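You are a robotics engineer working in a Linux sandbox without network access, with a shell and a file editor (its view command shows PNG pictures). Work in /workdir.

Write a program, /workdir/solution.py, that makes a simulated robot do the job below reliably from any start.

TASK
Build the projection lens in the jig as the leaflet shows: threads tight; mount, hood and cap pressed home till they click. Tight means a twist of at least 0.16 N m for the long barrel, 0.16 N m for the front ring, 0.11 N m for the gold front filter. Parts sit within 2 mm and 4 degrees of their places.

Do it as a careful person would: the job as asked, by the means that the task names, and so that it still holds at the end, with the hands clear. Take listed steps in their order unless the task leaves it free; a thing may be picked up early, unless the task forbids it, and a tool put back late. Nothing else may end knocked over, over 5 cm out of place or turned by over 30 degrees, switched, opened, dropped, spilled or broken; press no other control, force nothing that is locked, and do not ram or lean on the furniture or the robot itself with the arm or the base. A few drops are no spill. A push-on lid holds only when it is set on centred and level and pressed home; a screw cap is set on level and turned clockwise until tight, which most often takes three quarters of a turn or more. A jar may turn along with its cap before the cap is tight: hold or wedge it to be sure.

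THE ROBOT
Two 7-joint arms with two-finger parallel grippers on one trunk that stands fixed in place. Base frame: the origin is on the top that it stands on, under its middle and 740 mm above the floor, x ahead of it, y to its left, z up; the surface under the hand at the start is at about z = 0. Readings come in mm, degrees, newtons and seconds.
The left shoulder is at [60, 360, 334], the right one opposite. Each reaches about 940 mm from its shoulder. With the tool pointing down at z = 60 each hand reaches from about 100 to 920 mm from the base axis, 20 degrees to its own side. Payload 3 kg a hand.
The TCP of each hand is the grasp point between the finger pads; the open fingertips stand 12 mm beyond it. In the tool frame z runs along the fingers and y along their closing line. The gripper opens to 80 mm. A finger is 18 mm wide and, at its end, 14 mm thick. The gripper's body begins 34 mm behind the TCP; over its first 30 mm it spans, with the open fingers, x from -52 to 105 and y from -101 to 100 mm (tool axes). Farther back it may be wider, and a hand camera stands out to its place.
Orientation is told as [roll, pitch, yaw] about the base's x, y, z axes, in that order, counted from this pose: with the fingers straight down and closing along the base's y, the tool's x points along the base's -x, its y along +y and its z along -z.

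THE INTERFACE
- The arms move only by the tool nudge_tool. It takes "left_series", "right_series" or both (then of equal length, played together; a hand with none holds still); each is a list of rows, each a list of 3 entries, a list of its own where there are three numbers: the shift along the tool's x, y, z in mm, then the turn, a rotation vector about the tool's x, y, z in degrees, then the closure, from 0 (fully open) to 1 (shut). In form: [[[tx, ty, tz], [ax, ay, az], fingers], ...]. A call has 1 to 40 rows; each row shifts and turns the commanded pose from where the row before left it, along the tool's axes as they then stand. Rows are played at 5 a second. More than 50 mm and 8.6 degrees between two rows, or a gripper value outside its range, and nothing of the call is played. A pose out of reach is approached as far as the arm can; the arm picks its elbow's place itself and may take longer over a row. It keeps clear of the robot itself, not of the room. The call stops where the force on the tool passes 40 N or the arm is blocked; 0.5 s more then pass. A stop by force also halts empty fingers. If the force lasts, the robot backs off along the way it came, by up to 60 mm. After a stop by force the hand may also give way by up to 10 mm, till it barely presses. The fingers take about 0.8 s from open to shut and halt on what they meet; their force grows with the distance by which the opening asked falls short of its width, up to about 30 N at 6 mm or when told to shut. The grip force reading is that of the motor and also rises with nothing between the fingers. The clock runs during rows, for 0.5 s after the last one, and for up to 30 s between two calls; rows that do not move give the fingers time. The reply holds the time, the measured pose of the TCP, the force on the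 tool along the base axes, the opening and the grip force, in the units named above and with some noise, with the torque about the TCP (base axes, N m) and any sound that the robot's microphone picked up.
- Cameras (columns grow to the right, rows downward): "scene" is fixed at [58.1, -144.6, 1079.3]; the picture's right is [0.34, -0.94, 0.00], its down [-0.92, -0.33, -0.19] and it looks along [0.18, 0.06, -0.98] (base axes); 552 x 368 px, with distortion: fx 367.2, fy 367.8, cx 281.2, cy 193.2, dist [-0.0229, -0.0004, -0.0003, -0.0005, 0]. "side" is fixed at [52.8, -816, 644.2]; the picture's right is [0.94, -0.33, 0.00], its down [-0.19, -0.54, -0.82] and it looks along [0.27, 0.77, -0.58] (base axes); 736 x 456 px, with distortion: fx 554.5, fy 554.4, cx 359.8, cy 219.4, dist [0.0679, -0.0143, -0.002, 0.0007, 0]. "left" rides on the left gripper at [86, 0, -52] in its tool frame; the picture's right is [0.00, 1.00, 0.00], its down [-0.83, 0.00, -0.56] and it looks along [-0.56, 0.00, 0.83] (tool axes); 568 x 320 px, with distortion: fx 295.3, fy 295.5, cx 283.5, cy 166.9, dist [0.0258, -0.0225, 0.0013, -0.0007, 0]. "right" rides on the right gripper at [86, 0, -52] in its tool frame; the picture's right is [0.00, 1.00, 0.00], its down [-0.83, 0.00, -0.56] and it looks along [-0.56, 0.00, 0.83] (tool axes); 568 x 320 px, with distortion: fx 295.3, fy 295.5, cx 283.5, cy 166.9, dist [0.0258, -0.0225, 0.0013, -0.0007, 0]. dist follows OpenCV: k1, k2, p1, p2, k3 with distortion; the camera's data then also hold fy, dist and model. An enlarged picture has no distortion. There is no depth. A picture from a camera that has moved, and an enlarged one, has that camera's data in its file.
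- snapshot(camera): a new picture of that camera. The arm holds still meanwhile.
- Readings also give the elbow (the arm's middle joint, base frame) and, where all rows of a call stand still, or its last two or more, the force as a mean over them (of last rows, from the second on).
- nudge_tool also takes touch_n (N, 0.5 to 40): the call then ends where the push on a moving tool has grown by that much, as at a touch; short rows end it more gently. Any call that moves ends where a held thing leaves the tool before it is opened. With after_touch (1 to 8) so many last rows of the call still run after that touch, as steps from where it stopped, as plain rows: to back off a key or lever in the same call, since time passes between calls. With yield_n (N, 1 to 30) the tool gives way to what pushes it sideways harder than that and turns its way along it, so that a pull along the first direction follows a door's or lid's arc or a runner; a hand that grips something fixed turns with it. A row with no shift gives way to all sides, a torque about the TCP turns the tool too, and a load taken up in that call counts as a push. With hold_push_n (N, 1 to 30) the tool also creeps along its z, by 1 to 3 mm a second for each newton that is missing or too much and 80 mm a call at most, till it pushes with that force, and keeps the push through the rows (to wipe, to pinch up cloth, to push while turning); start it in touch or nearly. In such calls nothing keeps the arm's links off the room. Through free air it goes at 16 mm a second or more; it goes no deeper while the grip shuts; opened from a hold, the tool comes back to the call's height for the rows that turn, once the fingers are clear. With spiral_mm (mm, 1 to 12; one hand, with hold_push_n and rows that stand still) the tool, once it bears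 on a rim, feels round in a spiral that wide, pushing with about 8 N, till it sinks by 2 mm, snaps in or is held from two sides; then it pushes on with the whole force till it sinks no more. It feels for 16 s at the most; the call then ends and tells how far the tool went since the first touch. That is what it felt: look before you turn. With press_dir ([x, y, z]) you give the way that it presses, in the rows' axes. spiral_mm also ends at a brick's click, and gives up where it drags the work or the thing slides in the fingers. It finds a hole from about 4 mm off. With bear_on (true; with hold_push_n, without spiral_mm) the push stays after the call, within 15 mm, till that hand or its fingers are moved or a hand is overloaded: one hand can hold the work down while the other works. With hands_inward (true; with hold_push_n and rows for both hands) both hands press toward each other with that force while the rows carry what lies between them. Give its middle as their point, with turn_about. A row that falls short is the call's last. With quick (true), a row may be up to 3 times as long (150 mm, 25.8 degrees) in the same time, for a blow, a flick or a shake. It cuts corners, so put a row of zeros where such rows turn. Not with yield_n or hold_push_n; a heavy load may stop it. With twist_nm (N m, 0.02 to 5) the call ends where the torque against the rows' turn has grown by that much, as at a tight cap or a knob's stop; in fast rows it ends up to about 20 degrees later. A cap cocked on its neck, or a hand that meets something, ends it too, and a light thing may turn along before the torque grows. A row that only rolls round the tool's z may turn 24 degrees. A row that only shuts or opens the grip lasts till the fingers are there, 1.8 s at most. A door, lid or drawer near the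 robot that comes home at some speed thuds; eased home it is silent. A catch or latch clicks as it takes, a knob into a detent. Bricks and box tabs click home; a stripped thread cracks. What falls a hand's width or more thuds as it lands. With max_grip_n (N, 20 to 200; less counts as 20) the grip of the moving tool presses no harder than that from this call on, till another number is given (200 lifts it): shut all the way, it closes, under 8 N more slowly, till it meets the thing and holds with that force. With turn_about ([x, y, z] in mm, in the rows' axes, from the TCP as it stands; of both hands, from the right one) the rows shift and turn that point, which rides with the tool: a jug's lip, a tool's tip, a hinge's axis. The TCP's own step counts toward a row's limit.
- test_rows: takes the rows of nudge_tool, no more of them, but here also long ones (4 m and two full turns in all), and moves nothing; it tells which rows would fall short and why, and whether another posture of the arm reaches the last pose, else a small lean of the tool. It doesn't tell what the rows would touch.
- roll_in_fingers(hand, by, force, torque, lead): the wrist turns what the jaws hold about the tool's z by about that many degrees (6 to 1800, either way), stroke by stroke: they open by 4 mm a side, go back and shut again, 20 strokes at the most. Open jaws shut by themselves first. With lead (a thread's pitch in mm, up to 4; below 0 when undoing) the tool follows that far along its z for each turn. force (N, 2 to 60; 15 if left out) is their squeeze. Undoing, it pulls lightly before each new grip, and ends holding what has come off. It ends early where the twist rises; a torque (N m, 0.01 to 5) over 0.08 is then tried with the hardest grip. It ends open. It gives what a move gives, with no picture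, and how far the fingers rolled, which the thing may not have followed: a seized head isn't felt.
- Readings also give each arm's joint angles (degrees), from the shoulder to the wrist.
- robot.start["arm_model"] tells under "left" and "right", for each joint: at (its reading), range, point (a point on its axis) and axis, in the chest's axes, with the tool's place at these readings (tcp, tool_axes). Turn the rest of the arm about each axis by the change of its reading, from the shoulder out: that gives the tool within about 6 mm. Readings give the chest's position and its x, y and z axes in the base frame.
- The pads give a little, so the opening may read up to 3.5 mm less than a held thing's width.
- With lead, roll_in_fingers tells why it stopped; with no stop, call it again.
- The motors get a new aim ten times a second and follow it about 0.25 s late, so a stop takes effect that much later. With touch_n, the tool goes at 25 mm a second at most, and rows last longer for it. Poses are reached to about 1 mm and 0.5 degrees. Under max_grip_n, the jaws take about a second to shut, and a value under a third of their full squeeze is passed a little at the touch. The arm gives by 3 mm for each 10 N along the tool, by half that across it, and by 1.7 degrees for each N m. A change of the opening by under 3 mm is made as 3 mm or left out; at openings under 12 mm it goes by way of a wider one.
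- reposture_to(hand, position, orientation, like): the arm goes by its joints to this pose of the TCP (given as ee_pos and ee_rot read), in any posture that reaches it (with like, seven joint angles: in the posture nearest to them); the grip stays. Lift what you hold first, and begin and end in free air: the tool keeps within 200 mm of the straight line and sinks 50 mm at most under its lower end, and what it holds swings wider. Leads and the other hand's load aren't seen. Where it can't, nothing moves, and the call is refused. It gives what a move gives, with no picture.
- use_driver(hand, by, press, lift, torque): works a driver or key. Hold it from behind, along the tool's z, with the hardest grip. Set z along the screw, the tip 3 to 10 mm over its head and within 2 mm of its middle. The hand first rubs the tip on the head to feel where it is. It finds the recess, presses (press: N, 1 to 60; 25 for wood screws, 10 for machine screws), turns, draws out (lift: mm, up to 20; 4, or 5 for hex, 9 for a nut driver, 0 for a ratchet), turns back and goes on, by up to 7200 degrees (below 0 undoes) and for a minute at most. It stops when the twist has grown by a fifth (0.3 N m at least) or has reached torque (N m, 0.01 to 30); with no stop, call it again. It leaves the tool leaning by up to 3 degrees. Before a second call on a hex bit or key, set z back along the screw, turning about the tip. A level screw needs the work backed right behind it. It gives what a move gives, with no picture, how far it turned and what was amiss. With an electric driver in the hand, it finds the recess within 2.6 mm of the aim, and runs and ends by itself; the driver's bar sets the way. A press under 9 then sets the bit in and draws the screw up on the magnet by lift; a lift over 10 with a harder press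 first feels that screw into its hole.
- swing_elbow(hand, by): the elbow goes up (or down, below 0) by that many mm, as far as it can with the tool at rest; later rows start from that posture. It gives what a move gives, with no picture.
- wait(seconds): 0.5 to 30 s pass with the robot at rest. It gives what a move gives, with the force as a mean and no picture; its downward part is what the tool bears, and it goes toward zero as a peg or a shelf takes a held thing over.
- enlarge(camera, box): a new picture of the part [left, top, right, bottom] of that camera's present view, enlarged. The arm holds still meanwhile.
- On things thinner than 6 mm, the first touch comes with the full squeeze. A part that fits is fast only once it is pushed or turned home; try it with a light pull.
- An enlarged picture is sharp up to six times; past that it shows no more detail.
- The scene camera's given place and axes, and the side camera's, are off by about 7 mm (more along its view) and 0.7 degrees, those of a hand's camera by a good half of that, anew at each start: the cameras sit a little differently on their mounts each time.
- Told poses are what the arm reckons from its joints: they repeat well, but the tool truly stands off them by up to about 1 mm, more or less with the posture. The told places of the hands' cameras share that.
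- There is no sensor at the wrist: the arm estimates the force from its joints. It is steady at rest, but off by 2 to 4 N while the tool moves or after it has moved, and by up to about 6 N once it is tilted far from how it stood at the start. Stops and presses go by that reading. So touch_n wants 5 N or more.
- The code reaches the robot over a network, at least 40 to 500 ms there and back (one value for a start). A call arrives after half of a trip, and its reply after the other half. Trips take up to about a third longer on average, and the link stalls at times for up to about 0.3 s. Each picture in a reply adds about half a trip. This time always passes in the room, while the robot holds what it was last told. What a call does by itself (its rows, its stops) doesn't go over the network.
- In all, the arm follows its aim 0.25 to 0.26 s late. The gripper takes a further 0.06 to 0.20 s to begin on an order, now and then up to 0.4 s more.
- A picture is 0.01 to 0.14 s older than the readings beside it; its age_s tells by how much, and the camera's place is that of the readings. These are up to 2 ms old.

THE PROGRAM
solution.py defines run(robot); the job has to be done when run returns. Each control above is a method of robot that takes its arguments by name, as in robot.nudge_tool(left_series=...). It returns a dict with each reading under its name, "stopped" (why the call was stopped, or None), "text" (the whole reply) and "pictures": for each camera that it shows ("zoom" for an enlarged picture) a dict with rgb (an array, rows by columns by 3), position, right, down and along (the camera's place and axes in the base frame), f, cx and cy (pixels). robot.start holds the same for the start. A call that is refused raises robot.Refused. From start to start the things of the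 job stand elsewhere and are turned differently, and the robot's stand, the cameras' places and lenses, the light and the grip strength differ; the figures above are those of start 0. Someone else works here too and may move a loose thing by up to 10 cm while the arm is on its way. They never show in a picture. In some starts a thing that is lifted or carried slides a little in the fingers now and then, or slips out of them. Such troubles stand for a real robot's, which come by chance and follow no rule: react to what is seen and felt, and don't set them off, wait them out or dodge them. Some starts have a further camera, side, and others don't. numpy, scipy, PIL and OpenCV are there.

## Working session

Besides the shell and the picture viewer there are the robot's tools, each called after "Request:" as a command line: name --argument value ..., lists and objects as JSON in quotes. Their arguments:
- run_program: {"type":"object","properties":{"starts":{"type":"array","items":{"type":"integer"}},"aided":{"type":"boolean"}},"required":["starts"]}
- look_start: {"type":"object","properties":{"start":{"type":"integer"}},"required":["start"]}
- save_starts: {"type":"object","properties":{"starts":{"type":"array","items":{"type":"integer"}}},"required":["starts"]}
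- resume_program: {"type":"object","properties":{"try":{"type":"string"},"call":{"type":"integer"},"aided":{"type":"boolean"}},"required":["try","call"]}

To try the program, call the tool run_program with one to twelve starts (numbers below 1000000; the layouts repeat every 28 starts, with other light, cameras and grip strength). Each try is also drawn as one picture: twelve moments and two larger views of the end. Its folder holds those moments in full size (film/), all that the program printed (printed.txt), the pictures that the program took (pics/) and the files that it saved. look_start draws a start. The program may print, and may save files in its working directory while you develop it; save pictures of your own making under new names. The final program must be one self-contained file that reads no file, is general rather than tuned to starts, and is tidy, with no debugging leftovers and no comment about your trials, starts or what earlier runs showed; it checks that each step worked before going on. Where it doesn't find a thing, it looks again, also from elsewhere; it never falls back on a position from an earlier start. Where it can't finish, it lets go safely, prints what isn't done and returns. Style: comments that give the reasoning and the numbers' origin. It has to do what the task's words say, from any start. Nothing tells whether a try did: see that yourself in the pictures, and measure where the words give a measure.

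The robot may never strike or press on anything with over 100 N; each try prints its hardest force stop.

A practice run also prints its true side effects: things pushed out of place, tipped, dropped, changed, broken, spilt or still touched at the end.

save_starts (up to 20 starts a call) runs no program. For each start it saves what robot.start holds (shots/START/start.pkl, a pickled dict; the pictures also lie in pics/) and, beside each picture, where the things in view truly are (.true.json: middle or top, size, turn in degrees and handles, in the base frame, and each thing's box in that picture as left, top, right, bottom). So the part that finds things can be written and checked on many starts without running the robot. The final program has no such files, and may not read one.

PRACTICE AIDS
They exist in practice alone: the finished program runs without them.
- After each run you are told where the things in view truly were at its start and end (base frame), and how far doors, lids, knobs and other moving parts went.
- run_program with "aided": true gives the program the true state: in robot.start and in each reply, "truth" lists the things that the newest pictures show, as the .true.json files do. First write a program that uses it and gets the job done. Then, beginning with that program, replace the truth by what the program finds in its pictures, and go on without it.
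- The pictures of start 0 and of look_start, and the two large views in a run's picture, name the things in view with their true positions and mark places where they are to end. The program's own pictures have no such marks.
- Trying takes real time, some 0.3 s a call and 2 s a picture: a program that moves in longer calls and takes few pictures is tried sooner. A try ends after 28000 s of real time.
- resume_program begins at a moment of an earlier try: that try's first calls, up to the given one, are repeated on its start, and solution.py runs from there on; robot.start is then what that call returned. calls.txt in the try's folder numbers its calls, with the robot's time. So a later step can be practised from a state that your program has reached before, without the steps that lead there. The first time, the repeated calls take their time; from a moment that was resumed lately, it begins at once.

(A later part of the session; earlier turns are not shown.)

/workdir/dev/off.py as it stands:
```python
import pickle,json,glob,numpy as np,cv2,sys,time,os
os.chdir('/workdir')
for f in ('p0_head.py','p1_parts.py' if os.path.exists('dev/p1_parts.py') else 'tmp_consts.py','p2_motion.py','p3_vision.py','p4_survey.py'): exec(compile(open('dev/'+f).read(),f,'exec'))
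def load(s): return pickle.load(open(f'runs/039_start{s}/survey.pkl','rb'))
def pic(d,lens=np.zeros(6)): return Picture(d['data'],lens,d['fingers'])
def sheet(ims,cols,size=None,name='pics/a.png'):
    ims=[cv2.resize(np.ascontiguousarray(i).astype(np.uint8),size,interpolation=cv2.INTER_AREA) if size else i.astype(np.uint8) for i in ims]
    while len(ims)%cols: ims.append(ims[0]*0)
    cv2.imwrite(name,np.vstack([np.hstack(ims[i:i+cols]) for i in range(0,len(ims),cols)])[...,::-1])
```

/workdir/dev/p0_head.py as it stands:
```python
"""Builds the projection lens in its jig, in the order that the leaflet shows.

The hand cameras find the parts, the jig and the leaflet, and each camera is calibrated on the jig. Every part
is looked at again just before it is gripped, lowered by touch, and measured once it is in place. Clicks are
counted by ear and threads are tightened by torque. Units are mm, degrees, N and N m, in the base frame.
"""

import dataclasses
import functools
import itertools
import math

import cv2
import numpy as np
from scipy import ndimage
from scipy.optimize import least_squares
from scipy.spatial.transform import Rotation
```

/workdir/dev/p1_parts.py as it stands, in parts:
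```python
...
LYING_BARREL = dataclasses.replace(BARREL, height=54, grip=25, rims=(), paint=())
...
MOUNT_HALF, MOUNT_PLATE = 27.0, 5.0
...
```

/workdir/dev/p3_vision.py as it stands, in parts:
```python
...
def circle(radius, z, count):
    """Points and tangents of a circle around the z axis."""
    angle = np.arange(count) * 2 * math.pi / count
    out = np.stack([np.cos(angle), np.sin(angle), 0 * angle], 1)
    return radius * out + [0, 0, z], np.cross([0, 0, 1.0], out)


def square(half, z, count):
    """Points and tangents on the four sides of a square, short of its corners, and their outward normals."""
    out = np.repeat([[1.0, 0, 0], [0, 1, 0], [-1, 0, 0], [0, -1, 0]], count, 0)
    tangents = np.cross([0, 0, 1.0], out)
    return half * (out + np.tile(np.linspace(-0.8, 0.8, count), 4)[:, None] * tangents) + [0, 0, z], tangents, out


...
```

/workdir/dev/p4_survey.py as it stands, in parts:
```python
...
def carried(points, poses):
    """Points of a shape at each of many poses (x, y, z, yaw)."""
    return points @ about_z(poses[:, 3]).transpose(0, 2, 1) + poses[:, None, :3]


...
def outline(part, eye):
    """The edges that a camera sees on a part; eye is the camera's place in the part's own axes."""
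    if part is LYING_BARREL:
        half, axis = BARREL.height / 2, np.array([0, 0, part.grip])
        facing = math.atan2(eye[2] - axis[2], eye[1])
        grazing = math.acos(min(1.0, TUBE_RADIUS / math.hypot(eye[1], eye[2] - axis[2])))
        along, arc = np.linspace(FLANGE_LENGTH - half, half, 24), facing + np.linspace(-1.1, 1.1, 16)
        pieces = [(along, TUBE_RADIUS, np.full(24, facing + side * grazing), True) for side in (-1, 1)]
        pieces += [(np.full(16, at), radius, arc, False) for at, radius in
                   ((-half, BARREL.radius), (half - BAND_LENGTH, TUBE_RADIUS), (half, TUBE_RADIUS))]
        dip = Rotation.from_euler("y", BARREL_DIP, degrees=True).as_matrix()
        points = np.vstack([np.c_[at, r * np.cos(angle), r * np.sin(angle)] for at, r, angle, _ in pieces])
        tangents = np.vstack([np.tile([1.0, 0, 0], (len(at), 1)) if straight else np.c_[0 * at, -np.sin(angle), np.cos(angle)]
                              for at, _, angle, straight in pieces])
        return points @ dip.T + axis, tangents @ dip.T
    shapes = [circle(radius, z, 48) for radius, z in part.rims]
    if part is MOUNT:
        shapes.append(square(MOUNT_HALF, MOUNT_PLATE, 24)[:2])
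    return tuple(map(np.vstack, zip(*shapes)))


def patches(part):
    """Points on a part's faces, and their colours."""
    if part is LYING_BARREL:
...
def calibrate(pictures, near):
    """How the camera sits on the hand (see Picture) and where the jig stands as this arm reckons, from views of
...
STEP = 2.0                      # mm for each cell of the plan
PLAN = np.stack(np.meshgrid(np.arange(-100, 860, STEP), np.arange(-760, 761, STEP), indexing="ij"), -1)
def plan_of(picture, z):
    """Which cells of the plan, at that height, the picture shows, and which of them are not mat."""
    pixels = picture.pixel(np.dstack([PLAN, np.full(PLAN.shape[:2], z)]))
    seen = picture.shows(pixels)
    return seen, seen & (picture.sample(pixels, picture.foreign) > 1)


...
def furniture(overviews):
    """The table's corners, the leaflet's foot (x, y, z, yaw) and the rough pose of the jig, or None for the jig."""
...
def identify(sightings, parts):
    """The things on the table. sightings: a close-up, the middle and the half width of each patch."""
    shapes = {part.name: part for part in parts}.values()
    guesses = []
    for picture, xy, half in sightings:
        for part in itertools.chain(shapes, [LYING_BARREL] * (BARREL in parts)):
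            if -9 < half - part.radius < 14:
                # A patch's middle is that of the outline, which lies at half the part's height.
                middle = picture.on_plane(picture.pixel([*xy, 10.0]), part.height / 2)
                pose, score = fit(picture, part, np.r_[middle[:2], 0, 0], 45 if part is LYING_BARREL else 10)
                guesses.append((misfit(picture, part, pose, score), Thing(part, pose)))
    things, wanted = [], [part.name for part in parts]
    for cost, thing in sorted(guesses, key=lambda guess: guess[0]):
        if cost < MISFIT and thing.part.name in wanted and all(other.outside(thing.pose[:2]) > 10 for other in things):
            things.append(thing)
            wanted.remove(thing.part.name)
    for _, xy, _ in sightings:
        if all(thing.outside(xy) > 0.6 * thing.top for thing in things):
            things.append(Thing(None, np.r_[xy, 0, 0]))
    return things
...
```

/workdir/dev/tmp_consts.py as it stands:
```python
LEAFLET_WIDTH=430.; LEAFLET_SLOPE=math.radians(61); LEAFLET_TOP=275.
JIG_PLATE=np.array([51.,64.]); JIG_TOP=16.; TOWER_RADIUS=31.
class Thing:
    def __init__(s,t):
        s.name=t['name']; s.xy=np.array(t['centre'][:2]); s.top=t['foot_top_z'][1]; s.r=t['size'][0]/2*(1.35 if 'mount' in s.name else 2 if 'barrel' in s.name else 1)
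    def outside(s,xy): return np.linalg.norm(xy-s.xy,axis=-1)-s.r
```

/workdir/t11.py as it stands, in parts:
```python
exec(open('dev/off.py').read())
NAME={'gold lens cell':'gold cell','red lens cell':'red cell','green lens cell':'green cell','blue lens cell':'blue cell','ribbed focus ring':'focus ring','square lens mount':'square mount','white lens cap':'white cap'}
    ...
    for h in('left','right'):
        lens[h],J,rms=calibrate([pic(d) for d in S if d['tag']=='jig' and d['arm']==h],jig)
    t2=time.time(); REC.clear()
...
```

View /workdir/pics/a.png

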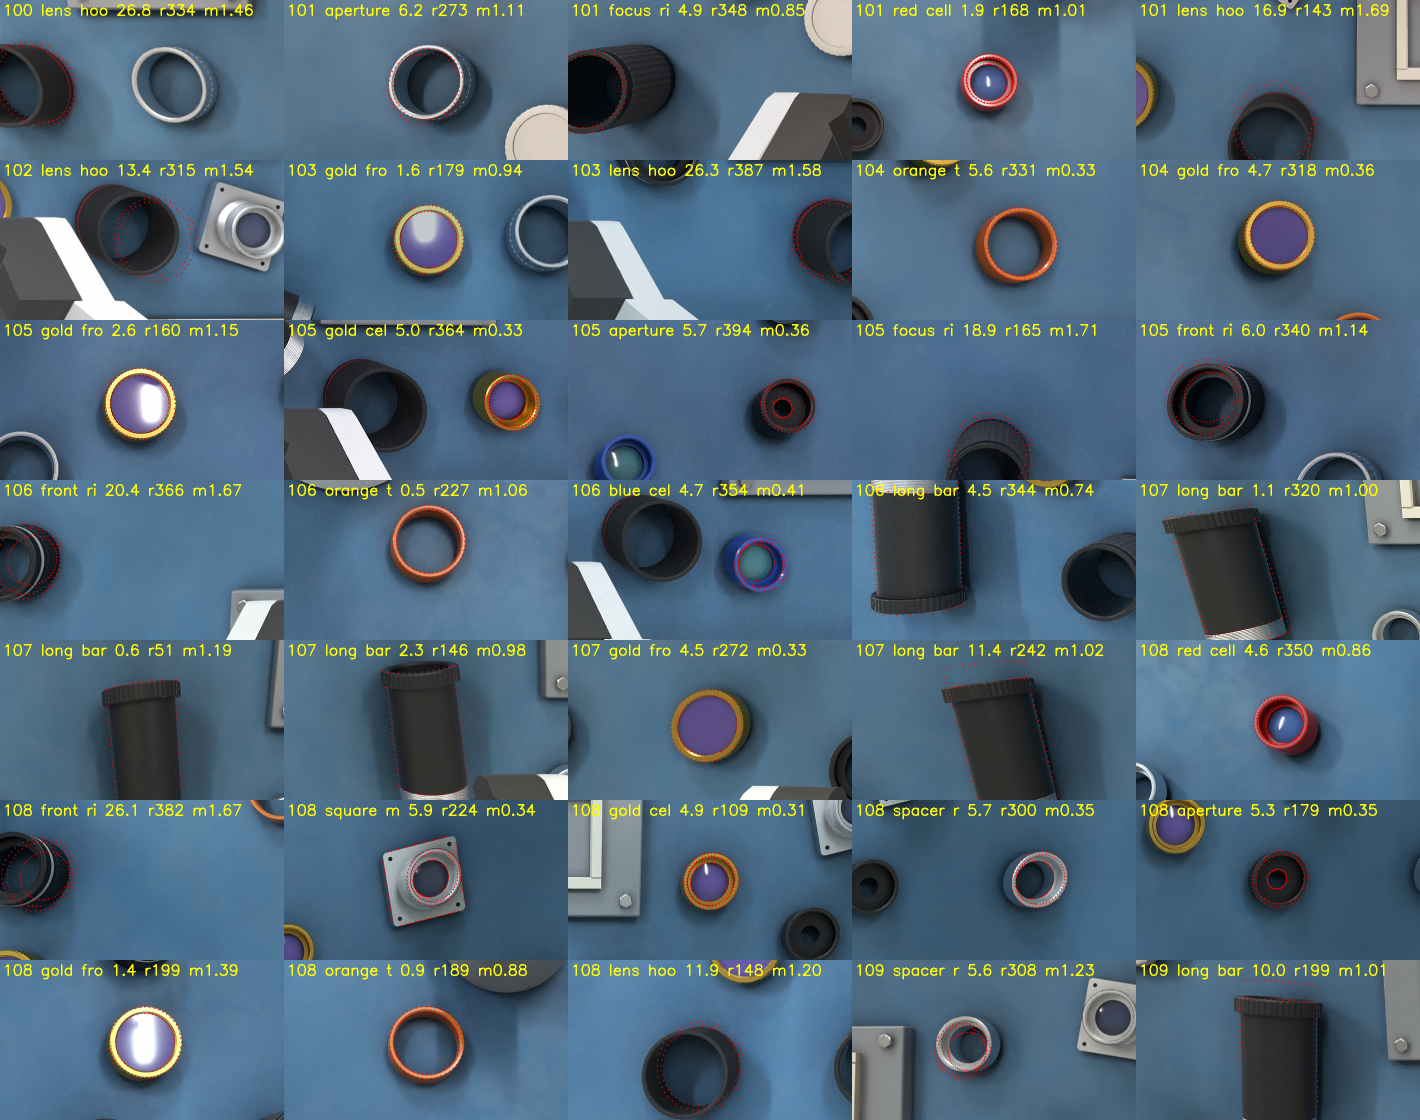

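```bash
cd /workdir; python3 - <<'E'
s=open('dev/p4_survey.py').read()
s=s.replace('''        shapes.append(square(MOUNT_HALF, MOUNT_PLATE, 24)[:2])
''','''        shapes.append(square(MOUNT_HALF, MOUNT_PLATE, 24)[:2])
    elif part.height > 25:          # the near side of its foot tells a tall part from a lower, wider one
        points, tangents = circle(part.radius, 0.7, 144)
        near = points[:, :2] @ eye[:2] > part.radius * max(part.radius, 0.5 * np.linalg.norm(eye[:2]))
        shapes.append((points[near], tangents[near]))
''')
s=s.replace("45 if part is LYING_BARREL else 10)","45 if part is LYING_BARREL else 14)")
open('dev/p4_survey.py','w').write(s)
s=open('t11.py').read()
s=s.replace("exec(open('dev/off.py').read())","exec(open('dev/off.py').read()); np.set_printoptions(suppress=True,linewidth=200); CAL=pickle.load(open('cal2.pkl','rb'))")
s=s.replace("lens[h],J,rms=calibrate([pic(d) for d in S if d['tag']=='jig' and d['arm']==h],jig)","lens[h],J=CAL[s,h]; rms=0")
s=s.replace("if e>5:","if e>7:")
open('t11.py','w').write(s)
E
time python3 t11.py 2>&1 | tail -80
```

```text
100 [ -28. -536.  772.  692.] [566.   76.    0.    0.5] [390.  78.   0.   0.] [391.2  80.1  -0.3   0.3] 0.00 16 emax 3.0 by 0.5 my -0.7 t 1.0 0.0 11.0
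101 [ -26. -688.  730.  544.] [ 492.  -106.     0.    -3.5] [340. -78.   0.   0.] [339.6 -68.9  -0.4   0.3] 0.00 16 emax 4.4 by 0.2 my 0.3 t 0.8 0.0 9.8
102 [ -26. -736.  776.  496.] [ 568. -120.    0.    0.] [ 393. -119.    0.    0.] [ 389.1 -120.1   -0.6    0.4] 0.00 16 emax 3.7 by 0.7 my -0.7 t 0.8 0.0 9.4
103 [ -26. -632.  774.  590.] [572.  -22.    0.    0.5] [395. -20.   0.   3.] [391.7 -20.3   0.1  -0.1] 0.00 16 emax 2.4 by -0.2 my -0.8 t 0.9 0.0 11.2
104 [ -28. -634.  770.  590.] [568.  -22.    0.    0.5] [388. -18.   0.   0.] [389.3 -21.1  -0.2   0.2] 0.00 16 emax 5.7 by 1.1 my 0.6 t 0.9 0.0 11.9
105 [ -28. -746.  778.  490.] [ 572.  -124.     0.    -0.5] [ 392. -121.    0.    0.] [ 390.9 -118.8    0.8   -0.6] 0.00 16 emax 4.6 by -0.1 my -0.5 t 1.0 0.0 11.0
106 [ -28. -632.  770.  594.] [562.  -4.   0.   1.] [387. -20.   0.   3.] [388.9 -20.1  -0.2   0.5] 0.00 16 emax 3.1 by -0.0 my 0.2 t 0.9 0.0 13.1
107 [ -26. -744.  774.  494.] [ 574.  -122.     0.     0.5] [ 396. -117.    0.    0.] [ 388.9 -119.8    0.1   -0.1] 0.00 16 emax 3.4 by 0.4 my 0.3 t 1.0 0.0 13.0
108 [ -28. -592.  730.  650.] [522.   28.    0.    0.5] [343.  30.   0.   0.] [341.   29.2  -0.3   0.3] 0.00 16 emax 5.7 by -0.4 my -0.5 t 1.1 0.0 14.2
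109 [ -30. -634.  772.  594.] [568.  26.   0.   1.] [388. -26.   0.   0.] [389.5 -18.4  -0.7   0. ] 0.00 16 emax 2.9 by -0.1 my 0.7 t 1.0 0.0 13.5
square mount       [0.31 0.4  0.43] [(1.1, 'spacer ri'), (1.1, 'spacer ri'), (1.13, 'spacer ri')]
gold cell          [0.35 0.54 0.78] [(1.06, 'green cel'), (1.08, 'green cel'), (1.09, 'green cel')]
spacer ring        [0.28 0.41 0.5 ] [(0.62, 'square mo'), (0.62, 'square mo'), (0.66, 'square mo')]
red cell           [0.47 0.66 1.06] [(1.31, 'spacer ri'), (1.31, 'spacer ri'), (1.31, 'square mo')]
aperture stop      [0.38 0.44 0.48] [(0.78, 'long barr'), (0.8, 'long barr'), (0.8, 'long barr')]
green cell         [0.48 0.57 0.78] [(0.95, 'gold cell'), (0.96, 'gold cell'), (0.97, 'gold cell')]
blue cell          [0.42 0.48 0.81] [(1.33, 'spacer ri'), (1.34, 'spacer ri'), (1.34, 'spacer ri')]
long barrel|        [(0.79, 'front rin'), (0.79, 'long barr'), (0.8, 'front rin')]
orange trim ring   [0.45 0.89 1.07] [(0.89, 'aperture '), (0.9, 'aperture '), (0.91, 'aperture ')]
focus ring         [0.48 0.65 0.73] [(0.62, 'lens hood'), (0.67, 'lens hood'), (0.7, 'lens hood')]
front ring         [0.38 0.43 0.46] [(0.78, 'long barr'), (0.81, 'long barr'), (0.83, 'long barr')]
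gold front filter  [0.32 0.83 1.39] [(1.75, 'orange tr'), (1.76, 'orange tr'), (1.77, 'front rin')]
lens hood          [0.48 0.53 0.64] [(0.53, 'focus rin'), (0.65, 'focus rin'), (0.65, 'focus rin')]
white cap          [0.4  0.45 0.5 ] [(0.73, 'square mo'), (0.82, 'square mo'), (0.82, 'square mo')]
long barrel        [0.52 1.1  1.89] [(1.21, 'lens hood'), (1.31, 'front rin'), (1.31, 'square mo')]
aperture ring      [0.22 0.3  0.43] [(0.93, 'square mo'), (0.93, 'square mo'), (0.95, 'square mo')]
real	2m8.065s
user	2m1.913s
sys	0m4.348s
```

```bash
cd /workdir; cat > t14.py <<'E'
exec(open('dev/off.py').read())
ims=[]
for s in (101,106,109):
    S,T=load(s); ov=[pic(d) for d in S if d['tag']=='over']
    table,leaf,jig=furniture(ov)
    seen, solid = np.sum([plan_of(picture, 0.0) for picture in ov], 0)
    share = np.where(seen > 0, solid / np.maximum(seen, 1), 0.5)
    im=np.dstack([share*255]*3).astype(np.uint8)
    for q in carried(np.linspace(-1,1,41)[:,None]*[0,210,0],leaf[None])[0]:
        c=((q[:2]-PLAN[0,0])/STEP).astype(int); cv2.circle(im,(int(c[1]),int(c[0])),2,(255,0,0),-1)
    ims+= [cv2.resize(im[::-1,::-1],(568,320)),ov[3].rgb,ov[0].rgb]
sheet(ims,3,(480,270))
E
python3 t14.py
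```

```text
(no output)
```

View /workdir/pics/a.png

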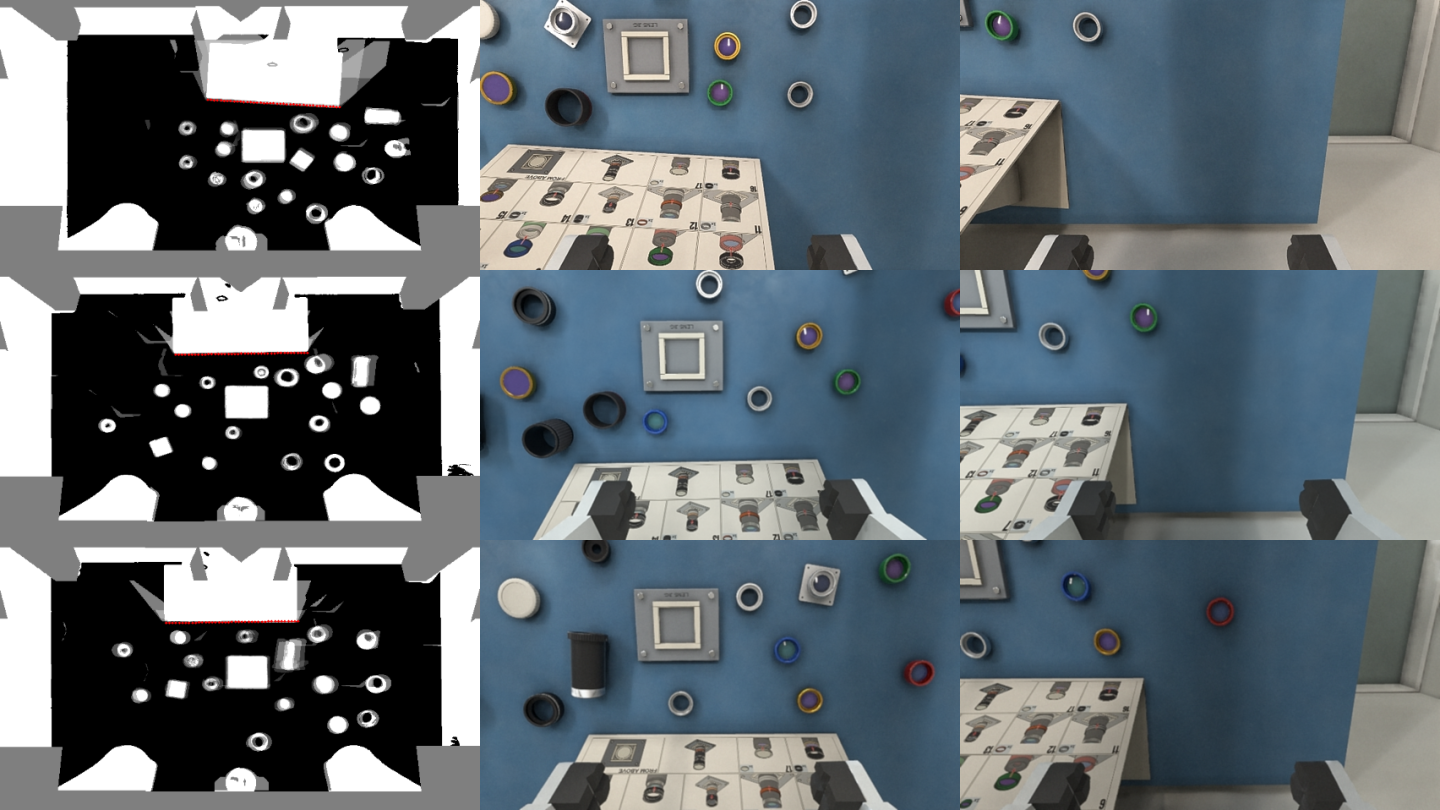

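```bash
cd /workdir; cat dev/x_h.py dev/x_i.py | cut -c1-260; ls runs | tr '\n' ' '; grep -h "roll\|rolled" runs/0[23]*/log.txt | cut -c1-520 | tail -14
```

```text
def run(robot):
    setup(robot); K=J+[.7,.3]; u=(J-a.base)/np.linalg.norm(J-a.base)
    a.opening=75; a.line(np.r_[K,156,60,0],step=8); a.grip(0); st(a,'grip')
    down=[157,156,155,154,153,152,151,150,149,148,148,152,155]; up=[158,161,164,166,166,163,160]
    for name,zs in (('up',up),('down',down),('up',up),('down',down),('up+down',up+down),('up+down',up+down),('2x',up+down+up+down),('2x',up+down+up+down),('up',up[:4])):
        ok=a.play([np.r_[K-u*.1*max(0,157-z),z,60,0] for z in zs]); log(name,ok,repr(a.reply.get('heard')),a.at,a.force,a.reply['stopped'])
    a.line(np.r_[K,157,60,0]); a.grip(75); a.line(np.r_[K,220,60,0]); log(heard())
QUIET=1
def run(robot):
    setup(robot); a.opening=0
    K=J+[.5,.2]
    for rep in range(4):
      for h in (3,7,13,20,30):
        out=[]
        a.line(np.r_[a.aim[:2],95.3+h,90,0],step=10); out+=heard(); a.line(np.r_[K,95.3+h,90,0]); out+=heard(); z0=a.at[2]
        if h>7: a.line(np.r_[K,102,90,0]); out+=heard()
        a.play([np.r_[K,z,90,0] for z in np.arange(min(101,95+h),93.4,-1)]+[np.r_[K,93.5,90,0]]*2); out+=heard(); z1=a.at[2]; f1=a.force[2]
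        a.play([np.r_[K,z,90,0] for z in np.arange(93,87.4,-1)]+[np.r_[K,87.5,90,0]]*2); out+=heard()
        LOG.write('h %d z0 %.1f z1 %.1f f1 %.1f end %s F %s %s\n'%(h,z0,z1,f1,np.round(a.at-np.r_[J,0],1),a.force,out)); LOG.flush()
QUIET=1
003_start0 004_start0 005_start0 006_start0 007_start0 008_start0 009_start0 010_start28 010_start33 010_start34 011_start33 012_start33 013_start33 014_start33 015_start33 016_start33 017_start33 018_start33 019_start33 020_start33 021_start33 022_start33 023_start33 024_start33 025_start33 026_start33 027_start33 028_start33 029_start33 030_start33 031_start33 032_start33 033_start33 034_start33 035_start33 036_start33 037_start33 038_start33 039_start100 039_start101 039_start102 039_start103 039_start104 039_start105 039_start106 039_start107 039_start108 039_start109 roll at [389.9, -119.1, 125.5] y -81.61 aim [389.9, -119.1, 125.5] F [-0.7, 2.6, -0.4] Tz -0.02 w 68.8 | fingers rolled: 143.0 / strokes: 4 / stopped: the twist at the wrist rose to the torque asked for
roll 0.12 [0.5, 0.3, 132.8] fingers rolled: 180.0 / strokes: 2 [('square', [11.0, 31.0], -1.0), ('long b', [18.0, 114.0], -57.0), ('front ', [100.0, 121.0], 98.0), ('gold f', [118.0, 132.0], 139.0)]
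roll 0.12 [-0.1, 0.1, 132.9] fingers rolled: 180.0 / strokes: 3 [('square', [11.0, 31.0], -1.0), ('long b', [18.0, 114.0], -57.0), ('front ', [100.0, 121.0], 98.0), ('gold f', [118.0, 132.0], -41.0)]
roll 0.12 [-0.6, 0.1, 133.1] fingers rolled: 180.0 / strokes: 5 [('square', [11.0, 31.0], -1.0), ('long b', [18.0, 114.0], -57.0), ('front ', [100.0, 121.0], 98.0), ('gold f', [117.0, 131.0], 109.0)]
roll 0.12 [0.4, 0.1, 132.9] fingers rolled: 86.0 / strokes: 3 / stopped: the twist at the wrist rose to the torque asked for [('square', [11.0, 31.0], 1.0), ('long b', [18.0, 114.0], -56.0), ('front ', [100.0, 121.0], 100.0), ('gold f', [117.0, 131.0], -21.0)]
roll 0.15 [0.6, 0.1, 133.0] fingers rolled: 2.0 / strokes: 2 / stopped: the twist at the wrist rose to the torque asked for [('square', [11.0, 31.0], 1.0), ('long b', [18.0, 114.0], -55.0), ('front ', [100.0, 121.0], 100.0), ('gold f', [117.0, 131.0], -31.0)]
roll 0.2 [0.7, 0.2, 133.0] fingers rolled: 2.0 / strokes: 2 / stopped: the twist at the wrist rose to the torque asked for [('square', [11.0, 31.0], 1.0), ('long b', [18.0, 114.0], -57.0), ('front ', [100.0, 121.0], 95.0), ('gold f', [117.0, 131.0], -42.0)]
roll 0.25 [0.7, 0.2, 133.0] fingers rolled: 2.0 / strokes: 2 / stopped: the twist at the wrist rose to the torque asked for [('square', [11.0, 31.0], 1.0), ('long b', [18.0, 114.0], -57.0), ('front ', [100.0, 121.0], 90.0), ('gold f', [117.0, 131.0], -47.0)]
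roll 0.3 [0.7, 0.3, 133.0] fingers rolled: 8.0 / strokes: 2 / stopped: the twist at the wrist rose to the torque asked for [('square', [11.0, 31.0], 1.0), ('long b', [18.0, 114.0], -57.0), ('front ', [100.0, 121.0], 90.0), ('gold f', [117.0, 131.0], -48.0)]
roll 0.4 [1.5, 0.6, 132.8] fingers rolled: 2.0 / strokes: 2 / stopped: the twist at the wrist rose to the torque asked for [('square', [11.0, 31.0], 1.0), ('long b', [18.0, 114.0], -57.0), ('front ', [100.0, 121.0], 90.0), ('gold f', [117.0, 131.0], -47.0)]
roll 0.5 [1.5, 0.3, 132.8] fingers rolled: 16.0 / strokes: 2 / stopped: the twist at the wrist rose to the torque asked for [('square', [11.0, 31.0], 1.0), ('long b', [18.0, 114.0], -57.0), ('front ', [100.0, 121.0], 90.0), ('gold f', [117.0, 131.0], -48.0)]
roll 0.6 [1.2, 0.4, 132.8] fingers rolled: 60.0 / strokes: 4 [('square', [11.0, 31.0], -1.0), ('long b', [18.0, 114.0], -59.0), ('front ', [100.0, 121.0], 88.0), ('gold f', [117.0, 131.0], -50.0)]
roll 0.8 [1.2, 0.3, 132.7] fingers rolled: 60.0 / strokes: 1 [('square', [11.0, 31.0], -1.0), ('long b', [18.0, 114.0], -59.0), ('front ', [100.0, 121.0], 88.0), ('gold f', [117.0, 131.0], -50.0)]
roll 1.2 [1.1, 0.1, 132.8] fingers rolled: 60.0 / strokes: 1 [('square', [11.0, 31.0], -1.0), ('long b', [18.0, 114.0], -59.0), ('front ', [100.0, 121.0], 88.0), ('gold f', [117.0, 131.0], -50.0)]
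```

```bash
cd /workdir; cat dev/x_g.py dev/x_f.py | cut -c1-300 | head -60; grep -h "heard" -r runs/03[5-8]*/log.txt | head -5 | cut -c1-300;  grep -h "snap\|pop" runs/03[78]*/log.txt | head -8 | cut -c1-200; ls runs/039_start100; python3 -c "
import pickle
d=pickle.load(open('shots/0/start.pkl','rb')); print(d.keys()); print(d['text'][:1500])"
```

```text
def heard(): return [l for l in a.reply['text'].split('\n') if 'heard' in l]
def s2(tag): log(tag,a.at-np.r_[J,0],'F',a.force,'T',a.reply['right_torque'])
_note=Arm.note
def note(self,reply,lost=False):
    h=[l for l in reply['text'].split('\n') if 'heard' in l]
    if h: log('      ***',h)
    return _note(self,reply,lost)
Arm.note=note
def tr(arm,tag):
    p=zoomat(arm,[*J,20],30,tag); log('     ',[(t['name'][:8],t['centre'],t['foot_top_z'],t['yaw'],t['tilt']) for t in p.truth if any(n in t['name'] for n in ('mount','barrel'))])
def run(robot):
    setup(robot); a.opening=0
    def reseat():
        for i in range(4):
            a.line(raised(a.aim,106)); a.line(np.r_[J,108,90,0]); a.line(np.r_[J,103,90,0]); a.feel(np.r_[J,92,90,0]); s=heard(); s2(' felt')
            if not s: a.push(22,8); s=heard()
            s2('reseated')
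            if s: return
    for name,d,f in (('x',[-1,0,0,0],15),('y',[0,1,0,0],15),('twist',[0,0,0,-1.],15),('x',[-1,0,0,0],3),('up',[0,0,1,0],3)):
        a.push(f,6); s2('push')
        g=a.aim.copy(); log('==',name,f)
        for k in range(1,7):
            a.play([shifted(g,np.array(d)*k*1.1)]*3); s2('  %d'%k)
            if heard(): break
        a.play([g]*2); reseat()
def wig(points,yaw=80): return [np.r_[p,yaw+8*(abs((i+7)%24-12)-6),0] for i,p in enumerate(points)]
def col(c,z0,z1,dz): return [np.r_[c,z] for z in np.arange(z0,z1,dz*np.sign(z1-z0))]
def run(robot):
    setup(robot); a.opening=0
    L.line(np.array([400,350,350,-60,-20.]))
    c=np.array([388,-119,30.]); g=view(c,300,-80,-35); L.line(shifted(g,[0,0,100])); L.line(g)
    c0=np.array([387.5,-119.8])
    for i in range(2): a.line(np.r_[c0,196+(i%2)*3,80,0])
    a.line(np.r_[c0,191,80,0])
    ok=a.play(wig(col(c0,190,170,1.)+col(J,170,90,1.5)),touch_n=5); st(a,'down'); zoomat(L,c,36,'down')
    a.line(np.r_[a.aim[:3],200,0]); st(a,'unwound')
    a.push(5); st(a,'push')
    for i in range(10):
        ok=a.play([shifted(a.aim,[0,0,0,-8*(k+1)]) for k in range(4)]+[shifted(a.aim,[0,0,0,-32])]*3,hold_push_n=5,twist_nm=.15); st(a,'turn')
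        if not ok: break
    zoomat(L,c,36,'turned')
      *** ['heard: snap']
7.5 [0.5, -0.3, 159.7] [-3.4, -3.3, 19.1] ['heard: snap']
7.5 [0.9, 0.3, 168.9] [-3.1, 0.4, 16.9] ['heard: snap']
7.5 [1.0, 0.3, 155.7] [1.0, 0.5, 11.3] ['heard: snap']
grip at [389.0, -118.7, 142.9] y 59.9 aim [389.1, -118.2, 142.6] F [3.2, 2.1, 1.1] Tz 0.05 w 58.1 | heard: pop
['heard: snap'] ['stopped', 'text', 'time_s', 'left_ee_pos', 'left_ee_rot', 'left_ft_force', 'left_torque', 'left_grip_width', 'left_grasp_force', 'left_joint angles', 'left_elbow', 'right_ee_pos', 'r
down True 'snap' [389.7, -118.8, 155.8] [1.7, 2.2, 0.4] None
up+down True 'pop' [390.0, -119.5, 155.8] [-0.8, 4.3, 0.4] None
calls.txt
film
film.png
log.txt
pics
printed.txt
solution.py
survey.pkl
dict_keys(['stopped', 'text', 'time_s', 'left_ee_pos', 'left_ee_rot', 'left_ft_force', 'left_torque', 'left_grip_width', 'left_grasp_force', 'left_joint angles', 'left_elbow', 'right_ee_pos', 'right_ee_rot', 'right_ft_force', 'right_torque', 'right_grip_width', 'right_grasp_force', 'right_joint angles', 'right_elbow', 'chest position', 'chest axes', 'pictures', 'arm_model'])
time_s: 0.0
left_ee_pos: [512.5, 216.2, 264.5]
left_ee_rot: [0.0, 0.0, 0.0]
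left_ft_force: [0.0, 0.0, 0.0]
left_torque: [0.0, 0.0, 0.0]
left_grip_width: 79.9
left_grasp_force: 0.1
left_joint angles: [2.2, -7.7, 15.3, 137.9, 2.7, 49.6, 15.6]
left_elbow: [96.2, 336.9, 658.0]
right_ee_pos: [505.9, -292.0, 256.9]
right_ee_rot: [0.0, 0.0, 0.1]
right_ft_force: [0.0, 0.0, 0.0]
right_torque: [0.0, 0.0, 0.0]
right_grip_width: 79.9
right_grasp_force: 0.1
right_joint angles: [4.1, -10.7, 4.6, 142.7, 1.2, 47.9, 7.7]
right_elbow: [82.1, -352.1, 660.1]
chest position: [0.1, 0.2, 333.9]
chest axes: [[1.0, 0.0, 0.0], [0.0, 1.0, 0.0], [0.0, 0.0, 1.0]]
```

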